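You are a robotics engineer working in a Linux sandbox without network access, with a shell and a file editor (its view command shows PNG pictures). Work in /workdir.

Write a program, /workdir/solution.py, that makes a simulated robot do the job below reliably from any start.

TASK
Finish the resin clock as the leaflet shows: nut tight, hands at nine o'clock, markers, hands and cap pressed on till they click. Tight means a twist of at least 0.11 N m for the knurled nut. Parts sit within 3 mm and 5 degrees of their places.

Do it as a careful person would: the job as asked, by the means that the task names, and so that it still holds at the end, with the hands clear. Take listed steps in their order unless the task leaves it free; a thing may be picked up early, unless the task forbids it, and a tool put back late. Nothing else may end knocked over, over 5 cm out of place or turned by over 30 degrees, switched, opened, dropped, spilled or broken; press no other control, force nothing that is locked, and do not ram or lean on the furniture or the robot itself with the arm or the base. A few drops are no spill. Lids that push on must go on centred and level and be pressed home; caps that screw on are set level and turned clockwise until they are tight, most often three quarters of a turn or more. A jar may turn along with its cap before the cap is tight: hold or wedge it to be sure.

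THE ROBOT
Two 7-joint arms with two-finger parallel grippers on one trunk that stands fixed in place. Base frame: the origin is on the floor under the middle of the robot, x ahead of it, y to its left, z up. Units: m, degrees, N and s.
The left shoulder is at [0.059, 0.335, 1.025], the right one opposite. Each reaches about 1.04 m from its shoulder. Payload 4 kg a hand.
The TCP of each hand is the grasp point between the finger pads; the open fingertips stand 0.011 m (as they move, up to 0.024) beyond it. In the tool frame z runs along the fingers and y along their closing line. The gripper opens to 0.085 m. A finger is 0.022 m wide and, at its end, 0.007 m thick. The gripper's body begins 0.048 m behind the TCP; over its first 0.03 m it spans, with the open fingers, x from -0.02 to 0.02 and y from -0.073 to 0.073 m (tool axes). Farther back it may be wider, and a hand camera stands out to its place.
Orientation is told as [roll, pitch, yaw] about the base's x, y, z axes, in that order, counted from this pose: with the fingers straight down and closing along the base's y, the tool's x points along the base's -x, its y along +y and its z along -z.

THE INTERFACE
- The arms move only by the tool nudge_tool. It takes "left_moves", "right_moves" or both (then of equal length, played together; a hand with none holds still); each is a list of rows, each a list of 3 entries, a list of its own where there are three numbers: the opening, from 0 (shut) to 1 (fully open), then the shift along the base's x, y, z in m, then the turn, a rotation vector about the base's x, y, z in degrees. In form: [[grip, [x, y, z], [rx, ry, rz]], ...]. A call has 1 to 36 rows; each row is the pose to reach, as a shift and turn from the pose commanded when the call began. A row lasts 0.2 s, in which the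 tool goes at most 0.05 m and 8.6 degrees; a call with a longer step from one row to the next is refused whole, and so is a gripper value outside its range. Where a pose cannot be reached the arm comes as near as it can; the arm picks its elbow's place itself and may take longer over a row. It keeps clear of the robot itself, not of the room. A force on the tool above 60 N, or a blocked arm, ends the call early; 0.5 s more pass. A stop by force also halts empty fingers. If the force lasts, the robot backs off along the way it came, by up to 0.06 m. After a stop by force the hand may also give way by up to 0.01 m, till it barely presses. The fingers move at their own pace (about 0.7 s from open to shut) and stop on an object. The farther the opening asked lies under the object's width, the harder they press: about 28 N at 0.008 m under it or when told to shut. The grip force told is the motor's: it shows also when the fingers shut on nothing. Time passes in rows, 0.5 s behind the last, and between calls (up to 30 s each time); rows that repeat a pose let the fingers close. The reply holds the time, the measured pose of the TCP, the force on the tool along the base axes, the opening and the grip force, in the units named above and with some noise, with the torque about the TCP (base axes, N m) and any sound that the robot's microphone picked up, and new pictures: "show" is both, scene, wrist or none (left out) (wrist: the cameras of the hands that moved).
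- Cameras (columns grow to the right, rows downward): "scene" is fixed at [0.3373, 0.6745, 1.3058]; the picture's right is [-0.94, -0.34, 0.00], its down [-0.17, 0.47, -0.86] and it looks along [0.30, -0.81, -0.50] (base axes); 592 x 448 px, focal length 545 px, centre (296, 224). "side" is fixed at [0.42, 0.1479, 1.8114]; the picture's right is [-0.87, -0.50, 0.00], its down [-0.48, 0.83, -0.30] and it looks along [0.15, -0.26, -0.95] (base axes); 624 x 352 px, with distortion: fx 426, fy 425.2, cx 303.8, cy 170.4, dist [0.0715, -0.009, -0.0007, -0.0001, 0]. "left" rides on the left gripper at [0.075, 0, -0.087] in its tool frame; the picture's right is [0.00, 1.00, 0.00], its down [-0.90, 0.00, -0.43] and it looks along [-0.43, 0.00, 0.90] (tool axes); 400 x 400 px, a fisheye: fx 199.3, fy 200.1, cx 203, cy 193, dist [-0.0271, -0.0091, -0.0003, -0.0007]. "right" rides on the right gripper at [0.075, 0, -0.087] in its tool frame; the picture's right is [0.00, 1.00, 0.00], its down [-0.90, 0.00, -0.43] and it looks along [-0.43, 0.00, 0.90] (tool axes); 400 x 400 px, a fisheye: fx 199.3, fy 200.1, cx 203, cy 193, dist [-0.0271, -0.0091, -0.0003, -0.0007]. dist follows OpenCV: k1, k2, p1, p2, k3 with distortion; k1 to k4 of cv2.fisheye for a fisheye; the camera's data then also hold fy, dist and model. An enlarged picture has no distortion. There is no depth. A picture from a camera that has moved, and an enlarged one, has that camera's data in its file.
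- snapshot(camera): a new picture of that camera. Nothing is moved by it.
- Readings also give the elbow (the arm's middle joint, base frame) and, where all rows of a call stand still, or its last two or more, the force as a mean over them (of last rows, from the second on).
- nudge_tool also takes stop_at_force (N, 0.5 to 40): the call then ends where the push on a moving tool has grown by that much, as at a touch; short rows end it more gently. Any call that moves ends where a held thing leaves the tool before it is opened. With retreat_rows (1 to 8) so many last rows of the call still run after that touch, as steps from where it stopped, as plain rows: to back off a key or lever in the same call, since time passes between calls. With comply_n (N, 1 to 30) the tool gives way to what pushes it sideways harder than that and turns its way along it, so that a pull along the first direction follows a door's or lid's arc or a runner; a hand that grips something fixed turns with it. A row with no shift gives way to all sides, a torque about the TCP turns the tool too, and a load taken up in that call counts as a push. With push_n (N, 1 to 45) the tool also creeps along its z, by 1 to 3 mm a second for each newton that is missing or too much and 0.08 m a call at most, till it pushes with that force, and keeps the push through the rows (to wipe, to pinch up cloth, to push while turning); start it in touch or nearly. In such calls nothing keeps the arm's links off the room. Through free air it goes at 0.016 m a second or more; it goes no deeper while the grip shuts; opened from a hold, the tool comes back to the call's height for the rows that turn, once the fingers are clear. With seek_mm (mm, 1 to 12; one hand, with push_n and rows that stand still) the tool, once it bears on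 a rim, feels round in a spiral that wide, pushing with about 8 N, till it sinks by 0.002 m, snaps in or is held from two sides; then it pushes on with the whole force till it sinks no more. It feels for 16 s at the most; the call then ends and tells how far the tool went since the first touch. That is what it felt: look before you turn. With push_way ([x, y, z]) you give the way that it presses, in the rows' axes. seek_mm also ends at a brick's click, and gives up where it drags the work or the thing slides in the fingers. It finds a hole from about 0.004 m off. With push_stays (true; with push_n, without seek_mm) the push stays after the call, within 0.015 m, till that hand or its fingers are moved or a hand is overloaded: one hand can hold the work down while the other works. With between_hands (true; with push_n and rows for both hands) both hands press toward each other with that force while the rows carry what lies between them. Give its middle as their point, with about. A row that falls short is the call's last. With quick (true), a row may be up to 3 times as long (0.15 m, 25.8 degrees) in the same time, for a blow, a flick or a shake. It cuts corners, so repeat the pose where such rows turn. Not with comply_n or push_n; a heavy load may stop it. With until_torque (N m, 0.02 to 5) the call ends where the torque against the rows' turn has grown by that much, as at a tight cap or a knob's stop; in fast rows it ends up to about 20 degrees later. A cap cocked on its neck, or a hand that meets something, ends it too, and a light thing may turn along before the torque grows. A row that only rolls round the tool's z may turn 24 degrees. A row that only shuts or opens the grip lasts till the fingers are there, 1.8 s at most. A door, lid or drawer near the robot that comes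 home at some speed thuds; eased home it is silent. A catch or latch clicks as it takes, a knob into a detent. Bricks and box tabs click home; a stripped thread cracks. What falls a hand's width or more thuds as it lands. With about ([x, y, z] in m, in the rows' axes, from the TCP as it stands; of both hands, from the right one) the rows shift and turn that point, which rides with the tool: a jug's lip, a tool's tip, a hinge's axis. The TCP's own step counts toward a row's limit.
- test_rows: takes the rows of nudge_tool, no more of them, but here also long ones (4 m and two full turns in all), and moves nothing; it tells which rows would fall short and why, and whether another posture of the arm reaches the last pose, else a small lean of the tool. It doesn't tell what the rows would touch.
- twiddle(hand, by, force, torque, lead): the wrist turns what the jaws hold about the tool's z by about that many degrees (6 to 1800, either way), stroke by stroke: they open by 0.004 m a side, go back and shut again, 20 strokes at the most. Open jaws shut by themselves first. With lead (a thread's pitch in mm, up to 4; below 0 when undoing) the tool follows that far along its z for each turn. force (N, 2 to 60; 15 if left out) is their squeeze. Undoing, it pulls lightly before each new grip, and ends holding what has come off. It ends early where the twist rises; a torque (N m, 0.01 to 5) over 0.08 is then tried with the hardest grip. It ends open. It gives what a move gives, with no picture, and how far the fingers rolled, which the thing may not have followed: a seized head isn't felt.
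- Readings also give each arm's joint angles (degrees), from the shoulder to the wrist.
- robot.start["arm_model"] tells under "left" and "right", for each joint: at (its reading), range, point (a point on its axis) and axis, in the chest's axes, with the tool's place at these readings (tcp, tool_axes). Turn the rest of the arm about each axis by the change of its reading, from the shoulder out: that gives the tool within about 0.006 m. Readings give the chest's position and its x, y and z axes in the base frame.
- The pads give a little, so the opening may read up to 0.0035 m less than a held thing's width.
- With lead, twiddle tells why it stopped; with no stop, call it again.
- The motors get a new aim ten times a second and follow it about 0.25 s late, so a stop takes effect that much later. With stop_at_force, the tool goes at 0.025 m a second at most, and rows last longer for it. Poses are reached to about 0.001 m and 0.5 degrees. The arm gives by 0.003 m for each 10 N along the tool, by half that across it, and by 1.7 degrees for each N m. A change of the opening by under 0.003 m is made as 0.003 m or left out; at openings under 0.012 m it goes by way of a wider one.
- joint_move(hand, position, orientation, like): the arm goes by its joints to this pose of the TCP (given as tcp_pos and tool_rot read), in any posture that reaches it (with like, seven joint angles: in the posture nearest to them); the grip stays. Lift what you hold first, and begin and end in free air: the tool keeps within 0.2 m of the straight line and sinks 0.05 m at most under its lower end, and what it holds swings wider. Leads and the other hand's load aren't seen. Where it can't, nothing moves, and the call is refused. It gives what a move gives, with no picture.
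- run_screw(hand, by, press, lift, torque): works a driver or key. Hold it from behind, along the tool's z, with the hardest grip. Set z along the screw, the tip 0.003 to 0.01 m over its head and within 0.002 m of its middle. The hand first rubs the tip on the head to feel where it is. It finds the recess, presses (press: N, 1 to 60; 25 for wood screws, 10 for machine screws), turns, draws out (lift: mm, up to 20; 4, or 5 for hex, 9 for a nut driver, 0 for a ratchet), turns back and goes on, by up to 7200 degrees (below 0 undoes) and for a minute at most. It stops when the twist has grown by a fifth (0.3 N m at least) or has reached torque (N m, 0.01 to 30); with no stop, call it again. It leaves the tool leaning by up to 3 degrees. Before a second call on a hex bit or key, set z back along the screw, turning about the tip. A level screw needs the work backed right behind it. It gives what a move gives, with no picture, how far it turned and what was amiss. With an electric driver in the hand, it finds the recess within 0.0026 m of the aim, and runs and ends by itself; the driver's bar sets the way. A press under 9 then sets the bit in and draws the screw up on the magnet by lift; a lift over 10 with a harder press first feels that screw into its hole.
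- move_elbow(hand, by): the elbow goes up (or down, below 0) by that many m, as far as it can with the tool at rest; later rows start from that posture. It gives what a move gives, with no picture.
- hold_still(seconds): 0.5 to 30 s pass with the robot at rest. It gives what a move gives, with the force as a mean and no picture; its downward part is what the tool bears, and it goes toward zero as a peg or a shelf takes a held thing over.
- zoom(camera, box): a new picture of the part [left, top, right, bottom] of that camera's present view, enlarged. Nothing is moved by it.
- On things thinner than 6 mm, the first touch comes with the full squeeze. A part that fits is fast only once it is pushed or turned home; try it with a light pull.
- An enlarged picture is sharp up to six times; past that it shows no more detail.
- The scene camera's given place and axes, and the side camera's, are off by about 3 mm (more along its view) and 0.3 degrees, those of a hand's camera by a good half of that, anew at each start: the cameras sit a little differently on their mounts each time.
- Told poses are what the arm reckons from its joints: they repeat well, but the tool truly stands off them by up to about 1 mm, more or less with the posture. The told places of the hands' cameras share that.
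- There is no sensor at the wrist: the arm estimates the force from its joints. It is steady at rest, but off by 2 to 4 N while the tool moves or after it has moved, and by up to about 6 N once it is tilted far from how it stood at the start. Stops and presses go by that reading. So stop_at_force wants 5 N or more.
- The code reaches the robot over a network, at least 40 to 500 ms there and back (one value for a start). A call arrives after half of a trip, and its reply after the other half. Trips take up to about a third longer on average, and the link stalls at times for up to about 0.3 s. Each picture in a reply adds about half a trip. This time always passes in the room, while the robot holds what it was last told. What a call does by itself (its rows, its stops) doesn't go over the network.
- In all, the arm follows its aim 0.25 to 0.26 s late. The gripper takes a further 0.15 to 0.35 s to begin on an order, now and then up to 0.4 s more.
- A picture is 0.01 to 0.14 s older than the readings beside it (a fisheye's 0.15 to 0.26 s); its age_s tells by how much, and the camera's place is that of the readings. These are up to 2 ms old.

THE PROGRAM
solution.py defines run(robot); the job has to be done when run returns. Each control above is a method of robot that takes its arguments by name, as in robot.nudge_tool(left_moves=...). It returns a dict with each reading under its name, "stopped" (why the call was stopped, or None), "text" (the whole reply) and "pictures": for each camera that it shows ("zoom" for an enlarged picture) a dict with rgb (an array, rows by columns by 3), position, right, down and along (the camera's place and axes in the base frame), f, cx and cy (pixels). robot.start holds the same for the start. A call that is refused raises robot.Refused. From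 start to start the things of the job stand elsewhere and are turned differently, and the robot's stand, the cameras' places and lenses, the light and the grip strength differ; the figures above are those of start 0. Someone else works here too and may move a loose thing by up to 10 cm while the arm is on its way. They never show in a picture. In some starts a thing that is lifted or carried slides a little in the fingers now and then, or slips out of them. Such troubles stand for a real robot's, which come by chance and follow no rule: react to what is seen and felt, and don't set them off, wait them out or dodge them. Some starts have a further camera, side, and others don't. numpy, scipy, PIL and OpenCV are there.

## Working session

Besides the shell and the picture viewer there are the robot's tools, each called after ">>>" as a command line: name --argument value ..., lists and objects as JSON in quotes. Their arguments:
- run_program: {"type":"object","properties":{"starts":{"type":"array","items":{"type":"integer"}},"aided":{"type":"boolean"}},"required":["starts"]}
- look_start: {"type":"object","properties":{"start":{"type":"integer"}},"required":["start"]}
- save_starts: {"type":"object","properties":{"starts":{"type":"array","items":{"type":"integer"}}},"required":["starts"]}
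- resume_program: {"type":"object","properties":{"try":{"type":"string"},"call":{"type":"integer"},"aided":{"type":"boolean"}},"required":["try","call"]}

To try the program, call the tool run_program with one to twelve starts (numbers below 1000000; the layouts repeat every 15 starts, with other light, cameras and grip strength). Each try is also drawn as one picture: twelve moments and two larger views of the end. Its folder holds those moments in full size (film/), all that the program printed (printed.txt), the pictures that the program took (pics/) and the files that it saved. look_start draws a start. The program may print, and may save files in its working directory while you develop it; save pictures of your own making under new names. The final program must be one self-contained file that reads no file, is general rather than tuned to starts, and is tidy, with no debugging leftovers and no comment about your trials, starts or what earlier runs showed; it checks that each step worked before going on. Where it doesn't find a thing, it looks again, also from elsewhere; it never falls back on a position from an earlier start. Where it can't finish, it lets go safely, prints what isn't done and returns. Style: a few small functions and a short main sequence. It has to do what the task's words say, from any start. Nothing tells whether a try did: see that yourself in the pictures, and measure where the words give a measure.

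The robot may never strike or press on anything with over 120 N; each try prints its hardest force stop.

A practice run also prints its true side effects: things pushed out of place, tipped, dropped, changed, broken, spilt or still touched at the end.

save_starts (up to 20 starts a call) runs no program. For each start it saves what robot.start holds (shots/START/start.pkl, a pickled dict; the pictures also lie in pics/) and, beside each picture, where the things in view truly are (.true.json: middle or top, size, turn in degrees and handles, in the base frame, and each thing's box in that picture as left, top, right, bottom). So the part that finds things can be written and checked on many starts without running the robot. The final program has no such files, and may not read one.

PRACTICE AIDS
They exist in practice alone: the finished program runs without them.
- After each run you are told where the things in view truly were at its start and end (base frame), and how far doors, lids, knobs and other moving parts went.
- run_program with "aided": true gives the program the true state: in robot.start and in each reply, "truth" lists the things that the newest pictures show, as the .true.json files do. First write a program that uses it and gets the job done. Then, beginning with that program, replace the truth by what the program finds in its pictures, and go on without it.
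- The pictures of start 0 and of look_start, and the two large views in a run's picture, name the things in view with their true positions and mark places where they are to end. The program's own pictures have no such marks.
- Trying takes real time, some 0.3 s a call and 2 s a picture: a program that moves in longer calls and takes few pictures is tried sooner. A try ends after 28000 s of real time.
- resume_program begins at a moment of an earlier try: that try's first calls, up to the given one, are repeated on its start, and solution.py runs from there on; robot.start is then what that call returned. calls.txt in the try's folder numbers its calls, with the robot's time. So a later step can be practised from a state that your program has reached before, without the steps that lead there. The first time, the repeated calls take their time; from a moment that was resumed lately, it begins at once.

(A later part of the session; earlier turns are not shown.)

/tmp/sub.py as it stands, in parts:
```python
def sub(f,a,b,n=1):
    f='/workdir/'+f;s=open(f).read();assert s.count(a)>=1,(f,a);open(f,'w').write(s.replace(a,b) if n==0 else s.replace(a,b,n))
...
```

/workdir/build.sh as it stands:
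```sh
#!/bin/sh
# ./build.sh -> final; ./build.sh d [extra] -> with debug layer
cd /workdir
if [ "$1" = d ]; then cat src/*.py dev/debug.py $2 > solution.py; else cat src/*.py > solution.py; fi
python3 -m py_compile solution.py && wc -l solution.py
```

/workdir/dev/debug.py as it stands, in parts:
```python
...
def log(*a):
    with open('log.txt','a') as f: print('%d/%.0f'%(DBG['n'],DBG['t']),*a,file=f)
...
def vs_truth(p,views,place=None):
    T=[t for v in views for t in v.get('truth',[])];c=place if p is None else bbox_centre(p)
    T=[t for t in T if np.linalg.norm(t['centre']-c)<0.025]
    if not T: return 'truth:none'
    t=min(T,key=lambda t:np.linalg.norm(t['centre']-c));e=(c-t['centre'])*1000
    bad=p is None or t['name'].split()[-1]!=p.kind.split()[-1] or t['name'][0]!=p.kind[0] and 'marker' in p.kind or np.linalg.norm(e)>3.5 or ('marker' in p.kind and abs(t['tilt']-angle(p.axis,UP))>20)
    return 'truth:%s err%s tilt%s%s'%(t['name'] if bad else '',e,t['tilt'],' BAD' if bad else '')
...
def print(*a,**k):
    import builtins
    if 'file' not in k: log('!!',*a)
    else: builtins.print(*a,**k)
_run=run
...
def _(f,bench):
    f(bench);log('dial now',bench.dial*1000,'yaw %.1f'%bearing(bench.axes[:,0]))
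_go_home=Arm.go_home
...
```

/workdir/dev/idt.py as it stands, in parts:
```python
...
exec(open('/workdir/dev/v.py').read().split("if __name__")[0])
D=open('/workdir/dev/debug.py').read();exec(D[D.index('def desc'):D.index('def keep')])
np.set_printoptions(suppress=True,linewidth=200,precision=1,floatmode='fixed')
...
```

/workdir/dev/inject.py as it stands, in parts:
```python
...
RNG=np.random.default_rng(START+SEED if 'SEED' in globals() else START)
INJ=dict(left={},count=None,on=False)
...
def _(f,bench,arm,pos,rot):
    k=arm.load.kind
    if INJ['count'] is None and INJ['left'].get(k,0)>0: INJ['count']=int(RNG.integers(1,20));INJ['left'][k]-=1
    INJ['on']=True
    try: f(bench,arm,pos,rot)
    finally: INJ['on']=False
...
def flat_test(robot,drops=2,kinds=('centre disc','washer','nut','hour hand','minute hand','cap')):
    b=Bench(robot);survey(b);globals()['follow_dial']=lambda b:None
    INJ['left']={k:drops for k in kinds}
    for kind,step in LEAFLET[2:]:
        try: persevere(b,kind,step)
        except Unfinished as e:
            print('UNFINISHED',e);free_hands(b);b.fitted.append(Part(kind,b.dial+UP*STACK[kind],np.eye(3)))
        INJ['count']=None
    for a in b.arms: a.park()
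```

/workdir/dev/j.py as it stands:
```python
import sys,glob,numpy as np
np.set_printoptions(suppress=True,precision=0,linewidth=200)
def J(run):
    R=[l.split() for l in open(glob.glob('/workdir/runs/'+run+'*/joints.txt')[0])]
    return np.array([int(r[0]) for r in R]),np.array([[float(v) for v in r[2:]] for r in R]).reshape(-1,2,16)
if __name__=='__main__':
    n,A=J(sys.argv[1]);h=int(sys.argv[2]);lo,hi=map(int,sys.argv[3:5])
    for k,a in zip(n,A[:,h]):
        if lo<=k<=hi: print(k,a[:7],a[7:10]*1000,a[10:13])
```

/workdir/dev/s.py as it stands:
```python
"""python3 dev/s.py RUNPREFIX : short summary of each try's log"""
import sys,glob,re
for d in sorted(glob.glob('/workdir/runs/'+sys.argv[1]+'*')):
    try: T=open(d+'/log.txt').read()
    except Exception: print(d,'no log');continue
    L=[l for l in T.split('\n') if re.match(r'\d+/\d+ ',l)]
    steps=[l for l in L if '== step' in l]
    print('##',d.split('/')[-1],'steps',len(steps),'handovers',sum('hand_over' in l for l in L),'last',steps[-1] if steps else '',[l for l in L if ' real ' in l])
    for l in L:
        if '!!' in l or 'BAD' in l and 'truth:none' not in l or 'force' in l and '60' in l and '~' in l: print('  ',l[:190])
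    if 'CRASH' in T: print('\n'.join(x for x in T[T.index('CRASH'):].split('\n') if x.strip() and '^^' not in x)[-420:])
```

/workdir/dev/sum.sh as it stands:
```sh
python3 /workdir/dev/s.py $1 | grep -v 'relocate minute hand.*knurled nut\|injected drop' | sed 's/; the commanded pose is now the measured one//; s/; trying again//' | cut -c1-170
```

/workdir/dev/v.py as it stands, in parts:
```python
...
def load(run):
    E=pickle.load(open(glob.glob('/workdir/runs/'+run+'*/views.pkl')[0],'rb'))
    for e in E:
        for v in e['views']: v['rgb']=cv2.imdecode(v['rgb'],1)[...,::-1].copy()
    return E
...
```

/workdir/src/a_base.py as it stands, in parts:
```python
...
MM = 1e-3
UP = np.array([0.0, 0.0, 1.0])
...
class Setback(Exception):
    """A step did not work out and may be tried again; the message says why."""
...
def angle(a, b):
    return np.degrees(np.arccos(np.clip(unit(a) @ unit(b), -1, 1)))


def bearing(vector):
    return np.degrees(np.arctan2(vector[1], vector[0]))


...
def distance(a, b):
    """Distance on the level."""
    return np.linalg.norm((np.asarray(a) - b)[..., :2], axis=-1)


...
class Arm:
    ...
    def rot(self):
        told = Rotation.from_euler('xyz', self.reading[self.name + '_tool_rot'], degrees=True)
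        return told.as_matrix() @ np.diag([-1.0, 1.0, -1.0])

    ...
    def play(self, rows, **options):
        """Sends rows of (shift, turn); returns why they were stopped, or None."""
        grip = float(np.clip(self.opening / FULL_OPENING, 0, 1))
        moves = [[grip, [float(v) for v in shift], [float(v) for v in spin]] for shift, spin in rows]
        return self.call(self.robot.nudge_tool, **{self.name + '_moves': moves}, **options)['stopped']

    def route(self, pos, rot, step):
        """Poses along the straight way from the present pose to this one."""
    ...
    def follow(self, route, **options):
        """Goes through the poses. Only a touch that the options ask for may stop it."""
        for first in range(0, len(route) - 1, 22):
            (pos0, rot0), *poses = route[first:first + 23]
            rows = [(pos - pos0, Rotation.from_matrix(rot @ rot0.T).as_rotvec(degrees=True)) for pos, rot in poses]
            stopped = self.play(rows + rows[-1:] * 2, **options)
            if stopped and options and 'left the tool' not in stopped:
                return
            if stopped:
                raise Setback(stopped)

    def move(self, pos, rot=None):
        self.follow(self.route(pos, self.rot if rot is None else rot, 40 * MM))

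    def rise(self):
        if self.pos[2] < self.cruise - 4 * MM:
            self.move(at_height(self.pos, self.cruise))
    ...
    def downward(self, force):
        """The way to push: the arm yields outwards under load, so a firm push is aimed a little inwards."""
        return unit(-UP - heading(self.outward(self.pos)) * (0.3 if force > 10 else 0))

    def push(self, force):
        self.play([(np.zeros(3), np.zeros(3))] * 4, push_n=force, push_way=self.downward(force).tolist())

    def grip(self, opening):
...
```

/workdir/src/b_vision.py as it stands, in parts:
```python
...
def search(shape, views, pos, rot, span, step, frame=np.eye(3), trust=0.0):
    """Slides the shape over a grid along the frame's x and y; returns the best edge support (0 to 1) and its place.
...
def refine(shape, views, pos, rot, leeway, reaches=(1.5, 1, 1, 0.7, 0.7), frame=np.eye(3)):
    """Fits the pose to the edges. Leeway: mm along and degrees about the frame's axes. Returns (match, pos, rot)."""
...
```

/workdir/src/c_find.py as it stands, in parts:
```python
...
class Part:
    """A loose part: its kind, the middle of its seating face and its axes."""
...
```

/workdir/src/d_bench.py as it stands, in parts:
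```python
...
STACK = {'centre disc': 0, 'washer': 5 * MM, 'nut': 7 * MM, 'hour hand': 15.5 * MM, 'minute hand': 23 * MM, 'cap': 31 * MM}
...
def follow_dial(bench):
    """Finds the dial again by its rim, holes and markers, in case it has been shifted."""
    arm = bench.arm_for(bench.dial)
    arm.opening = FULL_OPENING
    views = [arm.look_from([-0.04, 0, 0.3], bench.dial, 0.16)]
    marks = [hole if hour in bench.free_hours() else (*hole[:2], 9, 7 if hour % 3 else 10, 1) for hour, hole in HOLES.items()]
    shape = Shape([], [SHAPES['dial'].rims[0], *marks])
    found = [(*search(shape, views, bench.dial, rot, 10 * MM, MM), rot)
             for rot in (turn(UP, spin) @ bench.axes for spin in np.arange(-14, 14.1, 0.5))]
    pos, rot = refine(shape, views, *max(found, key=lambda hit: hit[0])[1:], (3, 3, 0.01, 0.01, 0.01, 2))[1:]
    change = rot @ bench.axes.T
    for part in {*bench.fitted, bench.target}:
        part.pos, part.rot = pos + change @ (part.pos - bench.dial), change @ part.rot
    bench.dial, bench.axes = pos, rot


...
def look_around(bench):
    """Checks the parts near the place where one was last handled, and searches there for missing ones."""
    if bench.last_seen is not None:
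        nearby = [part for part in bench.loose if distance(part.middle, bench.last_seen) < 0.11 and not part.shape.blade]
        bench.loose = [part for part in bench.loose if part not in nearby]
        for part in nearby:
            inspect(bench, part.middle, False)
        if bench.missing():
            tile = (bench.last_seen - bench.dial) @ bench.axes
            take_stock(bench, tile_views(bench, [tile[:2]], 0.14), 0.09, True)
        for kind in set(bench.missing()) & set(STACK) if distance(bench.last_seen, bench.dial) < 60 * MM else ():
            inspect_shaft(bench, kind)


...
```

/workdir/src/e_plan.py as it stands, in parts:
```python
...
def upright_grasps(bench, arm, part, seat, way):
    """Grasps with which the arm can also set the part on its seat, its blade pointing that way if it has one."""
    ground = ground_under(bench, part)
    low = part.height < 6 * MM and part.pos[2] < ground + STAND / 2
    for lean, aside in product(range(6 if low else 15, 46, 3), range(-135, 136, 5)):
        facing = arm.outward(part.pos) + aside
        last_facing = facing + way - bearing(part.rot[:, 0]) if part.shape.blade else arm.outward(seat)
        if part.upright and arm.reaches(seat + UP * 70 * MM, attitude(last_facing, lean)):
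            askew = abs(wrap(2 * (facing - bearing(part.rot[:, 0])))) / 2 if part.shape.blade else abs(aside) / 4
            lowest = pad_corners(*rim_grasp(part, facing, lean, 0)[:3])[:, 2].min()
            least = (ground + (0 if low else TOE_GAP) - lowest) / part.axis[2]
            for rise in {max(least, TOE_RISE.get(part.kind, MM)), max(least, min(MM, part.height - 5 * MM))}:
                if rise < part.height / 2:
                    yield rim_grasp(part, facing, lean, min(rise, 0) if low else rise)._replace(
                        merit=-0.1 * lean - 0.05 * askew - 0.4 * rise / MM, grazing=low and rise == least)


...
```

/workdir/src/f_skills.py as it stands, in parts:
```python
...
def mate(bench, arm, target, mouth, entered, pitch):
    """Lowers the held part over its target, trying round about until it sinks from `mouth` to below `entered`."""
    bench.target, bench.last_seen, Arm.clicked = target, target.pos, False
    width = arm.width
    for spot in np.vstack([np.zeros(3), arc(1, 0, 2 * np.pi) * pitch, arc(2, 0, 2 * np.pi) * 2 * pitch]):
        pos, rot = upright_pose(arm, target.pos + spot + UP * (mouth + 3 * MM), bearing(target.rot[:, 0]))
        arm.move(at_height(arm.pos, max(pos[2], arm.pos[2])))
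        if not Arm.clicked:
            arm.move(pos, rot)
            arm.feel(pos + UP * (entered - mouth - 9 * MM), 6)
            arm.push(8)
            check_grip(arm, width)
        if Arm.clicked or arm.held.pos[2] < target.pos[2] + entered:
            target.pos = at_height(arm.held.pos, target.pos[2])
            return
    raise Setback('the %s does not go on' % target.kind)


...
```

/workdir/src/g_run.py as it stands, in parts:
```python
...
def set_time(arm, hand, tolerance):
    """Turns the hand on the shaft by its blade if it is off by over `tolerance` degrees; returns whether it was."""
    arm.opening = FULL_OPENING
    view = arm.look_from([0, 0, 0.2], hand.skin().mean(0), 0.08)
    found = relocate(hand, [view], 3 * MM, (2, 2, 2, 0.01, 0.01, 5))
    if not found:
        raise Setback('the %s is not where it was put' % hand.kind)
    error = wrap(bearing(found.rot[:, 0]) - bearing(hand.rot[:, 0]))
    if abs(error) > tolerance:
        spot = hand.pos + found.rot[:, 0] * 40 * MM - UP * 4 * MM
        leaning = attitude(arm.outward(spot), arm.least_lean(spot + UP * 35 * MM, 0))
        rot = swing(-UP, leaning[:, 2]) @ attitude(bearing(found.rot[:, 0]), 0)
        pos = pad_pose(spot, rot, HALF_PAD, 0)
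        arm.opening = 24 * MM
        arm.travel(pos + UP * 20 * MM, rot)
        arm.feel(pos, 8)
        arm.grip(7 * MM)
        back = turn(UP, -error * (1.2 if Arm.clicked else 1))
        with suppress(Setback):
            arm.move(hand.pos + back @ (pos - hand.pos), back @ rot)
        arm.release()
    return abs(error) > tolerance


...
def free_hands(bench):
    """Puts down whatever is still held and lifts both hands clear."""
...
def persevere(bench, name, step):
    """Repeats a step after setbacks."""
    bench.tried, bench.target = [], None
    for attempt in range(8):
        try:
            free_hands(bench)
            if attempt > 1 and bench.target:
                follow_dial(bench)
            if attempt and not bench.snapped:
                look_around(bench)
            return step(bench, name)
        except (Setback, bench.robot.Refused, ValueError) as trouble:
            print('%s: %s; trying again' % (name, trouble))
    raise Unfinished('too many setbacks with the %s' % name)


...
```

```bash
cd /workdir; awk -F/ '$1>=399 && $1<=440' runs/041_start69/log.txt | sed 's/truth:none//; s/; the commanded.*//' | cut -c1-160; python3 - <<'E'
import glob,re,pickle,numpy as np
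for d in sorted(glob.glob('runs/03*')+glob.glob('runs/04*')):
    try: L=open(d+'/log.txt').read().split('\n')
    except: continue
    he=[re.search(r'height err ([-\d.]+)',l).group(1) for l in L if 'height err' in l]
    for i,l in enumerate(L):
        if 'grazing' in l:
            t=next((x for x in L[i+1:i+6] if ' take ' in x),'')
            print(d[5:],he,re.sub(r'\d+/\d+ pick |m0\.\d+ ','',l)[:80],'|',t.split('off')[-1].split('F')[0])
E=pickle.load(open('runs/041_start66/views.pkl','rb'))
last=None
for e in E:
    for v in e['views']:
        for t in v.get('truth',[]):
            if t['name']=='centre disc' and e['n']>190:
                c=tuple((np.array(t['centre'])[:2]*1000).round())
                if c!=last: print(e['n'],e['tag'],c)
                last=c
E
```

```text
399/904   seat [730.1 -81.5 773.7] shift [ 1.0 -2.5  0.0] m0.60
400/904   relocate hour hand [ 755.0 -102.5  817.4]U m0.63 yaw89.3 shift [0.1 0.5 0.2] turn 2.2 truth: err[ 0.3  0.8 -0.3] tilt1
404/912   mate tries 1 at [0.3 0.7 1.4] lean 17
409/922   relocate hour hand [729.6 -80.6 793.9]U m0.66 yaw90.5 shift [-0.8  0.2  4.8] turn 0.0 truth:hour hand err[-0.6  0.9  3.4] tilt0 BAD
417/936     ~ nudge_tool stopped in row 3 (right hand): the held thing left the tool
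417/936 !! hour hand: stopped in row 3 (right hand): the held thing left the tool
418/937 take_stock 0.09 missing ['hour hand']
420/939 stock done; missing ['hour hand']
424/944 identify [729.1 -79.0] hour hand [724.5 -81.5 789.8]U m0.80 yaw91.1 truth: err[-0.9  1.0 -0.7] tilt0
424/944 identify LEAN [729.1 -79.0] hour hand [724.6 -80.7 792.3]U m0.73 yaw91.3 truth: err[-1.0  2.0  0.6] tilt0
424/944 pick right hour hand [724.5 -81.5 789.8]U m0.80 yaw91.1 twist 70 lean 15 open 28 rise 1.0 
427/952   relocate hour hand [724.6 -82.9 790.0]U m0.60 yaw91.3 shift [ 0.1 -1.4  0.2] turn 0.0 truth: err[-0.9 -0.4 -0.5] tilt0
430/958   take right off [ 0.5  0.4 -0.4] w18.1 F [-1.9  0.2  0.9]
433/960   seat [724.2 -82.6 773.7] shift [-4.9 -3.6  0.0] m0.69
434/960   relocate hour hand [ 755.2 -103.0  818.0]U m0.62 yaw90.2 shift [-0.2  0.1  0.2] turn 0.2 truth: err[-0.9  0.5 -0.4] tilt1
438/968   mate tries 1 at [0.6 0.1 0.9] lean 15
030_start31 ['-0.2'] right washer [739.5 -22.7 774.2]U twist 0 lean 14 open 35 rise -0.1 grazing |  [ 1.2 -2.7 -0.8] w23.5 
030_start31 ['-0.2'] right washer [731.0 -40.5 774.4]U twist -0 lean 17 open 35 rise -0.0 grazing |  [ 1.8  0.4 -1.8] w0.0 
030_start31 ['-0.2'] right washer [732.9 -38.6 774.3]U twist 30 lean 14 open 35 rise -0.5 grazing |  [ 1.8 -1.3 -0.6] w23.5 
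030_start32 ['-0.3'] left washer [763.6  85.8 756.4]L179/t27 twist 9 lean 47 open 35 rise -2.4 grazin |  [ 1.2  2.5 -0.2] w24.8 
041_start60 ['-0.1'] left centre disc [765.3  30.7 751.6]U twist -45 lean 22 open 52 rise 0.0 grazing |  [ 0.4 -0.4 -0.8] w40.8 
041_start60 ['-0.1'] left washer [753.0  24.3 751.7]U twist -55 lean 18 open 35 rise -0.1 grazing |  [ 0.4  0.0 -0.7] w23.7 
041_start63 ['0.0'] left centre disc [726.7  77.6 773.2]U twist 0 lean 6 open 52 rise 0.0 grazing |  [ 1.0 -1.5 -0.9] w41.2 
041_start63 ['0.0'] left washer [731.8 103.7 773.5]U twist 0 lean 6 open 35 rise 0.0 grazing |  [ 1.8  0.4 -2.2] w0.0 
041_start63 ['0.0'] left washer [731.8 103.3 773.1]U twist -30 lean 7 open 35 rise 0.0 grazing |  [ 1.1  0.1 -2.4] w0.0 
041_start63 ['0.0'] left washer [740.2 112.6 774.0]U twist 0 lean 9 open 35 rise -0.0 grazing |  [ 1.6 -1.1 -1.7] w0.0 
041_start63 ['0.0'] left washer [738.9 103.7 773.2]U twist 0 lean 14 open 35 rise 0.0 grazing |  [ 1.5 -2.0 -1.0] w23.6 
041_start69 ['0.1'] right washer [732.0  -7.6 773.3]U twist 0 lean 9 open 35 rise 0.0 grazing |  [ 0.9 -2.4 -0.9] w23.6 
041_start74 ['-0.7'] left centre disc [762.1 168.4 751.6]U twist -75 lean 5 open 52 rise -0.2 grazing |  [-0.7  0.3 -0.6] w40.8 
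191 re (np.float64(730.0), np.float64(-180.0))
263 re (np.float64(731.0), np.float64(-180.0))
306 tile (np.float64(732.0), np.float64(-175.0))
317 tile (np.float64(732.0), np.float64(-174.0))
```

```bash
cd /workdir; python3 - <<'E'
import sys;sys.path.insert(0,'dev')
from j import *
np.set_printoptions(precision=1)
n,A=J('041_start69')
for k,a in zip(n,A[:,1]):
    if 404<=k<=418 or 443<=k<=453: print(k,a[:7].round(),a[7:10]*1000,a[10:13])
E
awk -F/ '$1>=438 && $1<=455' runs/041_start69/log.txt | cut -c1-120; sed -n '408,418p' runs/041_start69/calls.txt | tr '\n' ';'; ls runs/041_start69/film
```

```text
404 [  7.  68. -24.  38.   6.  71.  74.] [730.3 -81.6 819. ] [  0.2  16.6 -89.3]
405 [  7.  68. -24.  39.   6.  70.  74.] [730.1 -81.7 818.6] [  0.7  16.7 -89.2]
406 [  7.  68. -24.  39.   6.  70.  74.] [729.9 -82.  819.2] [  0.6  16.7 -89.2]
407 [  7.  67. -23.  37.   6.  73.  73.] [728.7 -82.8 834.7] [  0.2  16.  -89.4]
408 [21. 46. -1. 70.  1. 49.  0.] [685.  -87.6 888.4] [   0.1   16.1 -158.3]
410 [20. 58. -0. 50.  0. 60.  0.] [735.7 -79.  848.3] [  -0.1   12.  -159.3]
411 [20. 58. -0. 49.  0. 60.  0.] [736.4 -78.6 847.3] [  -0.1   12.  -159.3]
412 [20. 58. -0. 49.  0. 60.  0.] [736.4 -78.6 847.4] [  -0.1   12.  -159.3]
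413 [20. 59.  0. 51.  0. 59.  0.] [735.7 -78.9 835.7] [   0.4   12.  -159.2]
414 [20. 60.  0. 51.  0. 57.  0.] [735.8 -78.8 823.3] [   0.3   12.  -159.2]
415 [20. 59.  0. 54.  0. 55.  0.] [735.4 -78.9 823. ] [   0.4   13.2 -159.2]
416 [20. 59.  0. 54.  0. 55.  0.] [735.4 -78.9 823. ] [   0.4   13.1 -159.2]
417 [20. 58. -0. 52.  0. 58.  0.] [730.7 -80.6 839.2] [   0.3   12.1 -159.2]
418 [20. 57. -0. 52.  0. 59.  0.] [730.1 -80.8 849.4] [   0.3   12.  -159.2]
444 [20. 57. -0. 52.  0. 59.  1.] [729.8 -80.3 849.5] [   0.1   12.3 -158.9]
445 [20. 58.  0. 51.  0. 59.  0.] [730.2 -80.2 846.6] [   0.2   11.8 -159.4]
446 [20. 58.  0. 51.  0. 59.  0.] [730.2 -80.1 846.9] [   0.2   11.8 -159.4]
447 [20. 58. -0. 52. -0. 58.  1.] [730.7 -80.8 835.5] [  -0.3   11.8 -159.4]
448 [20. 59. -0. 53. -0. 56.  0.] [729.9 -80.5 823.4] [  -0.3   11.8 -159.4]
449 [20. 58. -0. 55. -0. 54.  0.] [729.5 -80.9 821.8] [  -0.3   12.9 -159.4]
450 [20. 58. -0. 55. -0. 54.  0.] [729.4 -80.9 822. ] [  -0.3   12.8 -159.4]
451 [20. 57. -0. 54. -0. 57.  0.] [725.3 -82.2 839.2] [  -0.3   11.9 -159.4]
452 [20. 56. -0. 53. -0. 58.  0.] [724.9 -82.3 848.8] [  -0.3   11.8 -159.4]
453 [20. 45. -1. 71.  1. 48.  0.] [679.9 -89.4 886.9] [   0.    16.1 -158.1]
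438/968   mate tries 1 at [0.6 0.1 0.9] lean 15
443/977   relocate hour hand [724.4 -81.6 793.6]U m0.68 yaw90.1 shift [-0.4  1.0  4.5] turn 0.0 truth: err[-0.6  0.9  3.
449/988     ~ nudge_tool heard: snap
451/991   press 26 excess 0.2 clicked
454/994   relocate hour hand [724.0 -82.1 792.6]U m0.70 yaw90.2 shift [-0.8  0.5  3.5] turn 0.0 truth: err[-1.1  0.4  3.
454/994 == step minute hand 1
454/994 pick right minute hand [ 769.2 -300.6  760.6]U m0.77 yaw-89.9 twist -90 lean 14 open 28 rise -1.0 
408 921.5 s nudge_tool;409 921.7 s zoom;410 923.5 s nudge_tool;411 924.7 s nudge_tool;412 926.8 s nudge_tool;413 928.1 s nudge_tool;414 930.4 s nudge_tool;415 933.1 s nudge_tool;416 934.6 s nudge_tool;417 935.9 s nudge_tool;418 937.2 s nudge_tool;00_0s.png
01_39s.png
02_78s.png
03_115s.png
04_177s.png
05_251s.png
06_356s.png
07_495s.png
08_743s.png
09_881s.png
10_1031s.png
11_1143s.png
```

```bash
cd /workdir; python3 - <<'E'
exec(open('/workdir/dev/sub.py').read())
sub('src/a_base.py',"""            if stopped and options and 'left the tool' not in stopped:
                return
            if stopped:
                raise Setback(stopped)
""","""            if stopped:
                harmless = self.load is None if 'left the tool' in stopped else bool(options)
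                if not harmless:
                    raise Setback(stopped)
                if not options:
                    self.move(*route[-1])
                return
""")
sub('src/a_base.py',"""Goes through the poses. Only a touch that the options ask for may stop it.""","""Goes through the poses, or up to a touch that the options ask for; losing the load is a setback.""")
sub('src/a_base.py',"""    def push(self, force):
        self.play([(np.zeros(3), np.zeros(3))] * 4, push_n=force, push_way=self.downward(force).tolist())
""","""    def push(self, force, way=None):
        way = self.downward(force) if way is None else way
        self.play([(np.zeros(3), np.zeros(3))] * 4, push_n=force, push_way=way.tolist())
""")
sub('src/f_skills.py',"""    arm.push(8)
    height =""","""    arm.push(8, arm.downward(force))
    height =""")
sub('src/g_run.py',"""        with suppress(Setback):
            arm.move(hand.pos + back @ (pos - hand.pos), back @ rot)
""","""        arm.move(hand.pos + back @ (pos - hand.pos), back @ rot)
""")
sub('src/e_plan.py',"range(6 if low else 15, 46, 3)","range(12 if low else 15, 46, 3)")
sub('src/d_bench.py',"""    pos, rot = refine(shape, views, *max(found, key=lambda hit: hit[0])[1:], (3, 3, 0.01, 0.01, 0.01, 2))[1:]
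    change = rot @ bench.axes.T
    for part in {*bench.fitted, bench.target}:
        part.pos, part.rot = pos + change @ (part.pos - bench.dial), change @ part.rot
    bench.dial, bench.axes = pos, rot
""","""    match, pos, rot = refine(shape, views, *max(found, key=lambda hit: hit[0])[1:], (3, 3, 0.01, 0.01, 0.01, 2))
    if match > 0.3 and (distance(pos, bench.dial) > 2 * MM or angle(rot[:, 0], bench.axes[:, 0]) > 1):
        change = rot @ bench.axes.T
        for part in {*bench.fitted, bench.target} - {None}:
            part.pos, part.rot = pos + change @ (part.pos - bench.dial), change @ part.rot
        bench.dial, bench.axes = pos, rot
""")
sub('src/d_bench.py',"""    if bench.last_seen is not None:
        nearby""","""    if bench.last_seen is not None:
        follow_dial(bench)
        nearby""")
sub('src/g_run.py',"""            if attempt > 1 and bench.target:
                follow_dial(bench)
            if attempt and not bench.snapped:
                look_around(bench)
""","""            if attempt:
                (follow_dial if bench.snapped else look_around)(bench)
""")
sub('dev/inject.py',";globals()['follow_dial']=lambda b:None","")
sub('dev/debug.py',"""    f(bench);log('dial now',bench.dial*1000,'yaw %.1f'%bearing(bench.axes[:,0]))""",
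"""    R=globals()['refine'];got=[]
    def spy(*a,**k): got.append(R(*a,**k));return got[-1]
    globals()['refine']=spy
    try: f(bench)
    finally: globals()['refine']=R
    m,p,r=got[-1];log('dial now',bench.dial*1000,'yaw %.1f'%bearing(bench.axes[:,0]),'seen m%.2f'%m,p*1000,'yaw %.1f'%bearing(r[:,0]))""")
E
grep -n "def follow_dial" -A18 src/d_bench.py; grep -h 'dial now\|^[0-9/]* dial \[' runs/040*/log.txt | cut -c1-60
```

```text
171:def follow_dial(bench):
172-    """Finds the dial again by its rim, holes and markers, in case it has been shifted."""
173-    arm = bench.arm_for(bench.dial)
174-    arm.opening = FULL_OPENING
175-    views = [arm.look_from([-0.04, 0, 0.3], bench.dial, 0.16)]
176-    marks = [hole if hour in bench.free_hours() else (*hole[:2], 9, 7 if hour % 3 else 10, 1) for hour, hole in HOLES.items()]
177-    shape = Shape([], [SHAPES['dial'].rims[0], *marks])
178-    found = [(*search(shape, views, bench.dial, rot, 10 * MM, MM), rot)
179-             for rot in (turn(UP, spin) @ bench.axes for spin in np.arange(-14, 14.1, 0.5))]
180-    match, pos, rot = refine(shape, views, *max(found, key=lambda hit: hit[0])[1:], (3, 3, 0.01, 0.01, 0.01, 2))
181-    if match > 0.3 and (distance(pos, bench.dial) > 2 * MM or angle(rot[:, 0], bench.axes[:, 0]) > 1):
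182-        change = rot @ bench.axes.T
183-        for part in {*bench.fitted, bench.target} - {None}:
184-            part.pos, part.rot = pos + change @ (part.pos - bench.dial), change @ part.rot
185-        bench.dial, bench.axes = pos, rot
186-
187-
188-def side_views(bench, place, radius):
189-    """Two pictures of a place from different sides, neither of them from behind the dial's edge."""
156/262 dial [ 729.9 -129.8  773.6] yaw -0.1 board [ 714.7 -
812/1614 dial now [ 730.6 -129.9  773.6] yaw -0.1
156/299 dial [728.8 -79.0 774.2] yaw -0.2 board [714.1 -79.4
711/1615 dial now [730.2 -79.2 774.2] yaw -0.2
156/263 dial [ 730.0 -128.4  774.1] yaw 0.1 board [ 715.1 -1
822/1691 dial now [ 730.1 -127.6  774.1] yaw 0.1
156/282 dial [730.4  20.0 773.5] yaw -0.1 board [714.9  20.4
739/1559 dial now [730.6  20.9 773.5] yaw -0.1
156/253 dial [ 729.5 -129.6  773.8] yaw -0.1 board [ 714.5 -
807/1572 dial now [ 730.2 -129.9  773.8] yaw -0.1
156/245 dial [ 730.7 -129.7  774.3] yaw -0.1 board [ 715.6 -
729/1421 dial now [ 731.7 -129.4  774.3] yaw -0.3
```

```bash
cd /workdir; sed -i 's/RNG.integers(1,20)/RNG.integers(2,15)/' dev/inject.py; cat > dev/e.py <<'E'
def experiment(robot):
    P=persevere
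    def pers(b,kind,step):
        INJ['count']=None
        if kind in STACK: INJ['left']={kind:1}
        else: INJ['left']={kind:int(RNG.random()<0.15)}
        try: P(b,kind,step)
        except Unfinished as e:
            if kind not in STACK: raise
            print('UNFINISHED',e);free_hands(b);b.fitted.append(Part(kind,b.dial+UP*STACK[kind],np.eye(3)))
    globals()['persevere']=pers
    _run(robot)
E
./build.sh d "dev/inject.py dev/e.py"
```

```text
1849 solution.py
```

>>> run_program --starts '[75,77,78,80,82,88]' --aided true

```text
start 75: the program ran to its end; ended at 2313 s after 1233 calls; force stops 0; side effects: none; picture: runs/042_start75/film.png
truly, at the start (base frame, m): centre disc middle [0.785, 0.08, 0.762], turned -90.0 degrees; brass washer middle [0.785, 0.15, 0.761], turned -90.0 degrees; brass marker middle [0.626, -0.579, 0.75], turned 168.0 degrees; brass marker middle [0.599, -0.509, 0.762], turned -171.0 degrees; brass marker middle [0.527, -0.411, 0.75], turned 78.0 degrees; brass marker middle [0.603, -0.321, 0.762], turned 97.0 degrees; white marker middle [0.695, 0.075, 0.765], turned -90.0 degrees; white marker middle [0.695, 0.125, 0.765], turned -90.0 degrees; white marker middle [0.741, 0.158, 0.759], turned 72.0 degrees; white marker middle [0.664, 0.213, 0.759], turned 54.0 degrees; white marker middle [0.557, 0.07, 0.759], turned 84.0 degrees; white marker middle [0.555, 0.103, 0.759], turned -16.0 degrees; white marker middle [0.606, 0.18, 0.759], turned 42.0 degrees; white marker middle [0.59, 0.243, 0.759], turned 70.0 degrees; knurled nut middle [0.769, 0.28, 0.75], turned -3.0 degrees; hour hand middle [0.705, -0.374, 0.763], turned 90.0 degrees
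truly, at the end (base frame, m): centre disc middle [0.731, -0.13, 0.776], turned -106.0 degrees; brass washer middle [0.731, -0.13, 0.78], turned -89.0 degrees; brass marker middle [0.623, -0.13, 0.776], turned -150.0 degrees; brass marker middle [0.839, -0.13, 0.776], turned -164.0 degrees; brass marker middle [0.731, -0.022, 0.776], turned 52.0 degrees; brass marker middle [0.731, -0.238, 0.776], turned 104.0 degrees; white marker middle [0.637, -0.076, 0.775], turned -103.0 degrees; white marker middle [0.677, -0.037, 0.775], turned -103.0 degrees; white marker middle [0.824, -0.076, 0.775], turned 98.0 degrees; white marker middle [0.785, -0.037, 0.775], turned 22.0 degrees; white marker middle [0.824, -0.184, 0.775], turned 112.0 degrees; white marker middle [0.637, -0.184, 0.775], turned -156.0 degrees; white marker middle [0.677, -0.224, 0.775], turned 89.0 degrees; white marker middle [0.785, -0.224, 0.775], turned 92.0 degrees; knurled nut middle [0.731, -0.13, 0.785], turned -157.0 degrees; hour hand middle [0.73, -0.108, 0.793], turned -89.0 degrees

start 77: the program ran to its end; ended at 2384 s after 1136 calls; force stops 0; side effects: none; picture: runs/042_start77/film.png
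truly, at the start (base frame, m): centre disc middle [0.785, 0.08, 0.762], turned -90.0 degrees; brass washer middle [0.785, 0.15, 0.761], turned -90.0 degrees; brass marker middle [0.591, -0.491, 0.762], turned 67.0 degrees; brass marker middle [0.578, -0.441, 0.762], turned -34.0 degrees; brass marker middle [0.506, -0.368, 0.75], turned 167.0 degrees; brass marker middle [0.575, -0.325, 0.762], turned -131.0 degrees; white marker middle [0.695, 0.075, 0.765], turned -90.0 degrees; white marker middle [0.722, 0.145, 0.759], turned 170.0 degrees; white marker middle [0.695, 0.175, 0.765], turned -90.0 degrees; white marker middle [0.661, 0.284, 0.749], turned -40.0 degrees; white marker middle [0.584, 0.058, 0.759], turned -162.0 degrees; white marker middle [0.562, 0.115, 0.759], turned 155.0 degrees; white marker middle [0.63, 0.175, 0.765], turned -90.0 degrees; white marker middle [0.574, 0.295, 0.747], turned 129.0 degrees; knurled nut middle [0.745, 0.193, 0.756], turned 90.0 degrees; hour hand middle [0.705, -0.374, 0.763], turned 90.0 degrees
truly, at the end (base frame, m): centre disc middle [0.734, -0.121, 0.776], turned -121.0 degrees; brass washer middle [0.734, -0.122, 0.78], turned -92.0 degrees; brass marker middle [0.626, -0.127, 0.776], turned 106.0 degrees; brass marker middle [0.842, -0.117, 0.776], turned -5.0 degrees; brass marker middle [0.729, -0.014, 0.776], turned -16.0 degrees; brass marker middle [0.739, -0.23, 0.776], turned -121.0 degrees; white marker middle [0.784, -0.026, 0.775], turned -92.0 degrees; white marker middle [0.643, -0.18, 0.775], turned 30.0 degrees; white marker middle [0.638, -0.072, 0.775], turned -109.0 degrees; white marker middle [0.825, -0.064, 0.775], turned 62.0 degrees; white marker middle [0.684, -0.218, 0.775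], turned 74.0 degrees; white marker middle [0.83, -0.172, 0.775], turned 124.0 degrees; white marker middle [0.676, -0.031, 0.775], turned -103.0 degrees; white marker middle [0.792, -0.213, 0.775], turned -89.0 degrees; knurled nut middle [0.734, -0.122, 0.785], turned 57.0 degrees; hour hand middle [0.733, -0.1, 0.793], turned -87.0 degrees

start 78: the program ran to its end; ended at 1834 s after 1003 calls; force stops 0; side effects: none; picture: runs/042_start78/film.png
truly, at the start (base frame, m): centre disc middle [0.785, 0.23, 0.762], turned -90.0 degrees; brass washer middle [0.785, 0.3, 0.761], turned -90.0 degrees; brass marker middle [0.655, -0.402, 0.75], turned -29.0 degrees; brass marker middle [0.589, -0.351, 0.762], turned -151.0 degrees; brass marker middle [0.601, -0.237, 0.762], turned 92.0 degrees; brass marker middle [0.574, -0.148, 0.762], turned -21.0 degrees; white marker middle [0.695, 0.225, 0.765], turned -90.0 degrees; white marker middle [0.695, 0.275, 0.765], turned -90.0 degrees; white marker middle [0.737, 0.294, 0.759], turned -168.0 degrees; white marker middle [0.654, 0.431, 0.747], turned 46.0 degrees; white marker middle [0.536, 0.235, 0.749], turned 99.0 degrees; white marker middle [0.591, 0.258, 0.759], turned -52.0 degrees; white marker middle [0.564, 0.302, 0.759], turned -54.0 degrees; white marker middle [0.606, 0.398, 0.759], turned -102.0 degrees; knurled nut middle [0.789, 0.443, 0.744], turned 14.0 degrees; hour hand middle [0.705, -0.224, 0.763], turned 90.0 degrees
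truly, at the end (base frame, m): centre disc middle [0.73, 0.02, 0.776], turned -59.0 degrees; brass washer middle [0.73, 0.02, 0.78], turned -101.0 degrees; brass marker middle [0.73, 0.128, 0.776], turned 62.0 degrees; brass marker middle [0.73, -0.088, 0.776], turned -128.0 degrees; brass marker middle [0.838, 0.02, 0.776], turned 117.0 degrees; brass marker middle [0.622, 0.02, 0.776], turned -9.0 degrees; white marker middle [0.824, 0.074, 0.775], turned -99.0 degrees; white marker middle [0.784, 0.114, 0.775], turned -101.0 degrees; white marker middle [0.637, -0.034, 0.775], turned 97.0 degrees; white marker middle [0.676, 0.114, 0.775], turned 42.0 degrees; white marker middle [0.637, 0.074, 0.775], turned 26.0 degrees; white marker middle [0.824, -0.034, 0.775], turned 92.0 degrees; white marker middle [0.784, -0.073, 0.775], turned 83.0 degrees; white marker middle [0.676, -0.073, 0.775], turned 86.0 degrees; knurled nut middle [0.73, 0.02, 0.785], turned 113.0 degrees; hour hand middle [0.73, 0.042, 0.793], turned -90.0 degrees

start 80: the program ran to its end; ended at 2036 s after 1106 calls; force stops 0; side effects: none; picture: runs/042_start80/film.png
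truly, at the start (base frame, m): centre disc middle [0.785, 0.13, 0.762], turned -90.0 degrees; brass washer middle [0.785, 0.2, 0.761], turned -90.0 degrees; brass marker middle [0.563, -0.498, 0.75], turned -176.0 degrees; brass marker middle [0.653, -0.383, 0.762], turned -170.0 degrees; brass marker middle [0.604, -0.277, 0.762], turned 83.0 degrees; brass marker middle [0.531, -0.239, 0.75], turned -135.0 degrees; white marker middle [0.695, 0.125, 0.765], turned -90.0 degrees; white marker middle [0.695, 0.175, 0.765], turned -90.0 degrees; white marker middle [0.749, 0.242, 0.759], turned 2.0 degrees; white marker middle [0.759, 0.305, 0.759], turned 101.0 degrees; white marker middle [0.572, 0.128, 0.759], turned -66.0 degrees; white marker middle [0.592, 0.194, 0.759], turned -117.0 degrees; white marker middle [0.66, 0.24, 0.759], turned 0.0 degrees; white marker middle [0.61, 0.345, 0.749], turned -24.0 degrees; knurled nut middle [0.751, 0.39, 0.744], turned 20.0 degrees; hour hand middle [0.705, -0.324, 0.763], turned 90.0 degrees
truly, at the end (base frame, m): centre disc middle [0.731, -0.08, 0.776], turned -32.0 degrees; brass washer middle [0.731, -0.08, 0.78], turned -52.0 degrees; brass marker middle [0.73, 0.028, 0.776], turned -88.0 degrees; brass marker middle [0.838, -0.08, 0.776], turned -152.0 degrees; brass marker middle [0.622, -0.08, 0.776], turned -173.0 degrees; brass marker middle [0.73, -0.188, 0.776], turned -114.0 degrees; white marker middle [0.676, 0.014, 0.775], turned -99.0 degrees; white marker middle [0.784, 0.014, 0.775], turned -101.0 degrees; white marker middle [0.824, -0.134, 0.775], turned 129.0 degrees; white marker middle [0.676, -0.173, 0.775], turned 136.0 degrees; white marker middle [0.784, -0.173, 0.775], turned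 74.0 degrees; white marker middle [0.824, -0.026, 0.775], turned 93.0 degrees; white marker middle [0.637, -0.026, 0.775], turned 139.0 degrees; white marker middle [0.637, -0.134, 0.775], turned -159.0 degrees; knurled nut middle [0.73, -0.08, 0.785], turned -40.0 degrees; hour hand middle [0.73, -0.058, 0.793], turned -89.0 degrees

start 82: the program ran to its end; ended at 2114 s after 1103 calls; force stops 0; side effects: none; picture: runs/042_start82/film.png
truly, at the start (base frame, m): centre disc middle [0.785, 0.03, 0.762], turned -90.0 degrees; brass washer middle [0.785, 0.1, 0.761], turned -90.0 degrees; brass marker middle [0.58, -0.627, 0.75], turned -48.0 degrees; brass marker middle [0.586, -0.482, 0.762], turned 120.0 degrees; brass marker middle [0.515, -0.425, 0.75], turned 8.0 degrees; brass marker middle [0.507, -0.358, 0.75], turned -83.0 degrees; white marker middle [0.695, 0.025, 0.765], turned -90.0 degrees; white marker middle [0.661, 0.046, 0.759], turned 112.0 degrees; white marker middle [0.739, 0.113, 0.759], turned -136.0 degrees; white marker middle [0.73, 0.17, 0.759], turned -26.0 degrees; white marker middle [0.615, -0.025, 0.759], turned 8.0 degrees; white marker middle [0.63, 0.075, 0.765], turned -90.0 degrees; white marker middle [0.556, 0.114, 0.759], turned -71.0 degrees; white marker middle [0.563, 0.177, 0.759], turned -9.0 degrees; knurled nut middle [0.78, 0.214, 0.756], turned 154.0 degrees; hour hand middle [0.705, -0.424, 0.763], turned 90.0 degrees
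truly, at the end (base frame, m): centre disc middle [0.731, -0.18, 0.776], turned -132.0 degrees; brass washer middle [0.731, -0.18, 0.78], turned -71.0 degrees; brass marker middle [0.838, -0.18, 0.776], turned 122.0 degrees; brass marker middle [0.73, -0.288, 0.776], turned 140.0 degrees; brass marker middle [0.622, -0.18, 0.776], turned -87.0 degrees; brass marker middle [0.73, -0.072, 0.776], turned 32.0 degrees; white marker middle [0.637, -0.126, 0.775], turned -103.0 degrees; white marker middle [0.676, -0.274, 0.775], turned 133.0 degrees; white marker middle [0.637, -0.234, 0.775], turned 77.0 degrees; white marker middle [0.824, -0.126, 0.775], turned 73.0 degrees; white marker middle [0.784, -0.087, 0.775], turned 100.0 degrees; white marker middle [0.676, -0.087, 0.775], turned -100.0 degrees; white marker middle [0.824, -0.234, 0.775], turned 71.0 degrees; white marker middle [0.784, -0.274, 0.775], turned 73.0 degrees; knurled nut middle [0.73, -0.18, 0.785], turned 43.0 degrees; hour hand middle [0.731, -0.158, 0.793], turned -91.0 degrees

start 88: the program ran to its end; ended at 2273 s after 1119 calls; force stops 0; side effects: none; picture: runs/042_start88/film.png
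truly, at the start (base frame, m): 
truly, at the end (base frame, m): centre disc middle [0.731, -0.13, 0.776], turned -122.0 degrees; brass washer middle [0.73, -0.13, 0.78], turned -128.0 degrees; brass marker middle [0.622, -0.13, 0.776], turned 94.0 degrees; brass marker middle [0.73, -0.022, 0.776], turned 72.0 degrees; brass marker middle [0.838, -0.13, 0.776], turned -41.0 degrees; brass marker middle [0.73, -0.238, 0.776], turned 28.0 degrees; white marker middle [0.676, -0.037, 0.775], turned -99.0 degrees; white marker middle [0.824, -0.076, 0.775], turned 91.0 degrees; white marker middle [0.637, -0.076, 0.775], turned 104.0 degrees; white marker middle [0.637, -0.184, 0.775], turned 98.0 degrees; white marker middle [0.676, -0.224, 0.775], turned -152.0 degrees; white marker middle [0.784, -0.037, 0.775], turned 66.0 degrees; white marker middle [0.824, -0.184, 0.775], turned 94.0 degrees; white marker middle [0.784, -0.224, 0.775], turned 83.0 degrees; knurled nut middle [0.73, -0.13, 0.785], turned 92.0 degrees; hour hand middle [0.73, -0.108, 0.793], turned -89.0 degrees
```

```bash
cd /workdir; sh dev/sum.sh 042 | grep -v 'relocate hour hand.*BAD\|None truth.*BAD'; grep -h 'dial now' runs/042*/log.txt | sed 's/.*yaw.* seen/seen/' | sort | awk 'NR%6==1' | head -12
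```

```text
## 042_start75 steps 18 handovers 12 last 1179/2234 == step cap 1 ['1233/2313 real 3018 s, cpu 189, rss 318']
   446/726 !! INJECTED drop of white marker row 9 at [612.2 -10.8 794.3]
   553/911 !! INJECTED drop of white marker row 6 at [576.6  83.1 781.2]
   579/956 !! white marker: stopped in row 11 (left hand): the held thing left the tool
   626/1048 !! white marker: stopped in row 7 (left hand): the held thing left the tool
   710/1200 !! INJECTED drop of white marker row 10 at [589.0 -53.8 812.9]
   796/1344 !! INJECTED drop of washer row 9 at [724.3 -94.7 822.1]
   835/1422 !! washer: the fingers hold 0 mm instead of 25
   855/1459 !! washer: the fingers hold 0 mm instead of 25
   875/1498 !! washer: the fingers hold 0 mm instead of 25
   895/1535 !! washer: the fingers hold 0 mm instead of 25
   940/1617 !! INJECTED drop of nut row 13 at [624.4 129.4 785.8]
   1009/1922 !! INJECTED drop of hour hand row 1 at [ 710.5 -316.8  783.9]
   1029/1960 !! hour hand: stopped in row 18 (right hand): the held thing left the tool
   1049/1995 !! hour hand: stopped in row 2 (left hand): the arm was blocked (hand on something outside)
   1061/2021 identify [ 674.2 -129.7] hour hand [664.8 -65.7 779.8]U m0.72 yaw-95.6 truth:hour hand err[-0.4 -0.1  5.8] tilt176 BAD
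   1133/2166 !! INJECTED drop of minute hand row 11 at [ 708.5 -166.9  817.8]
   1187/2247 !! INJECTED drop of cap row 1 at [ 763.7 -232.0  795.4]
   1231/2309 !! The clock is finished.
## 042_start77 steps 18 handovers 7 last 1087/2302 == step cap 1 ['1136/2384 real 3169 s, cpu 168, rss 320']
   514/956 !! INJECTED drop of white marker row 5 at [693.3  24.5 803.5]
   658/1243 !! INJECTED drop of centre disc row 9 at [725.0 -94.5 819.4]
   717/1369 !! INJECTED drop of washer row 12 at [725.3 -94.2 819.6]
   739/1416 !! washer: the fingers hold 0 mm instead of 25
   759/1457 !! washer: the fingers hold 0 mm instead of 25
   779/1501 !! washer: the fingers hold 0 mm instead of 25
   799/1544 !! washer: the fingers hold 0 mm instead of 25
   819/1588 !! washer: the fingers hold 0 mm instead of 25
   865/1679 !! INJECTED drop of nut row 6 at [713.0  -0.1 794.5]
   931/2005 !! INJECTED drop of hour hand row 13 at [ 728.5 -235.6  808.0]
   1048/2235 !! INJECTED drop of minute hand row 3 at [ 743.3 -261.2  800.7]
   1095/2318 !! INJECTED drop of cap row 10 at [ 691.6 -168.2  810.4]
   1135/2381 !! The clock is finished.
## 042_start78 steps 18 handovers 7 last 948/1748 == step cap 1 ['1003/1834 real 2385 s, cpu 122, rss 315']
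   635/1033 !! INJECTED drop of centre disc row 2 at [745.0 125.3 801.4]
   678/1098 !! INJECTED drop of washer row 10 at [718.9  53.7 821.8]
   721/1161 !! INJECTED drop of nut row 9 at [732.8 200.0 787.4]
   832/1537 !! INJECTED drop of hour hand row 12 at [ 723.1 -102.1  820.8]
   907/1680 !! INJECTED drop of minute hand row 5 at [737.9 -93.0 801.9]
   956/1761 !! INJECTED drop of cap row 4 at [ 772.3 -130.5  794.0]
   1002/1830 !! The clock is finished.
## 042_start80 steps 18 handovers 8 last 1053/1958 == step cap 1 ['1106/2036 real 2608 s, cpu 149, rss 317']
   166/253 !! INJECTED drop of brass marker row 0 at [ 729.6 -175.1  798.0]
   207/313 !! brass marker: the brass marker has moved
   722/1183 !! INJECTED drop of centre disc row 1 at [754.1  41.2 799.5]
   736/1208 identify [767.7 103.4] centre disc [779.0 104.2 760.1]U m0.51 truth:centre disc err[ 0.1 -1.9  3.6] tilt14 BAD
   767/1261 !! INJECTED drop of washer row 11 at [723.0 -46.3 821.4]
   789/1305 !! washer: the fingers hold 0 mm instead of 25
   810/1344 !! washer: the fingers hold 0 mm instead of 25
   830/1384 !! washer: the fingers hold 0 mm instead of 25
   878/1469 !! INJECTED drop of nut row 9 at [718.4 141.0 773.0]
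   945/1778 !! INJECTED drop of hour hand row 12 at [ 726.7 -194.1  809.4]
   1011/1895 !! INJECTED drop of minute hand row 4 at [ 737.1 -203.2  800.9]
   1061/1972 !! INJECTED drop of cap row 5 at [ 733.9 -183.1  795.8]
   1105/2033 !! The clock is finished.
## 042_start82 steps 18 handovers 10 last 1053/2040 == step cap 1 ['1103/2114 real 2560 s, cpu 131, rss 314']
   204/339 !! brass marker: the brass marker has moved
   528/924 !! INJECTED drop of white marker row 7 at [ 642.6 -112.3  812.1]
   723/1277 !! INJECTED drop of white marker row 7 at [621.0  92.8 780.8]
   804/1417 !! INJECTED drop of centre disc row 3 at [744.7 -91.9 805.3]
   851/1500 !! INJECTED drop of washer row 2 at [758.5 -12.4 796.8]
   896/1580 !! INJECTED drop of nut row 11 at [718.1 -71.6 796.2]
   963/1883 !! INJECTED drop of hour hand row 7 at [ 718.1 -325.1  808.8]
   1014/1977 !! INJECTED drop of minute hand row 2 at [ 745.2 -326.5  800.9]
   1061/2055 !! INJECTED drop of cap row 10 at [ 685.0 -224.4  809.7]
   1101/2110 !! The clock is finished.
## 042_start88 steps 18 handovers 11 last 1053/2169 == step cap 1 ['1119/2273 real 2847 s, cpu 135, rss 318']
   482/898 !! INJECTED drop of white marker row 3 at [663.7 -35.0 809.2]
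   764/1436 !! INJECTED drop of centre disc row 9 at [725.1 -95.0 820.7]
   823/1557 !! INJECTED drop of washer row 12 at [724.7 -94.9 821.2]
   870/1647 !! INJECTED drop of nut row 9 at [721.5  -2.9 796.2]
   942/1973 !! INJECTED drop of hour hand row 4 at [ 714.8 -296.8  802.5]
   992/2065 !! INJECTED drop of minute hand row 1 at [ 749.2 -289.3  799.7]
   1066/2192 !! INJECTED drop of cap row 0 at [ 685.2 -174.3  809.5]
   1118/2269 !! The clock is finished.
seen m0.71 [729.2 -81.7 773.8] yaw -0.0
seen m0.77 [ 730.4 -130.0  773.8] yaw 0.1
seen m0.77 [ 732.2 -126.2  772.9] yaw 1.2
seen m0.78 [ 730.0 -130.4  773.8] yaw -0.0
seen m0.78 [ 730.7 -129.6  772.9] yaw 0.0
seen m0.78 [ 734.3 -121.3  772.9] yaw 2.6
seen m0.78 [731.3  21.0 773.9] yaw 0.2
seen m0.79 [ 730.0 -129.4  773.8] yaw 0.1
seen m0.79 [ 730.2 -130.3  773.8] yaw -0.0
seen m0.79 [ 730.7 -129.4  772.9] yaw 0.1
seen m0.79 [730.9  20.8 773.9] yaw 0.2
seen m0.80 [730.1 -81.3 773.8] yaw -0.2
```

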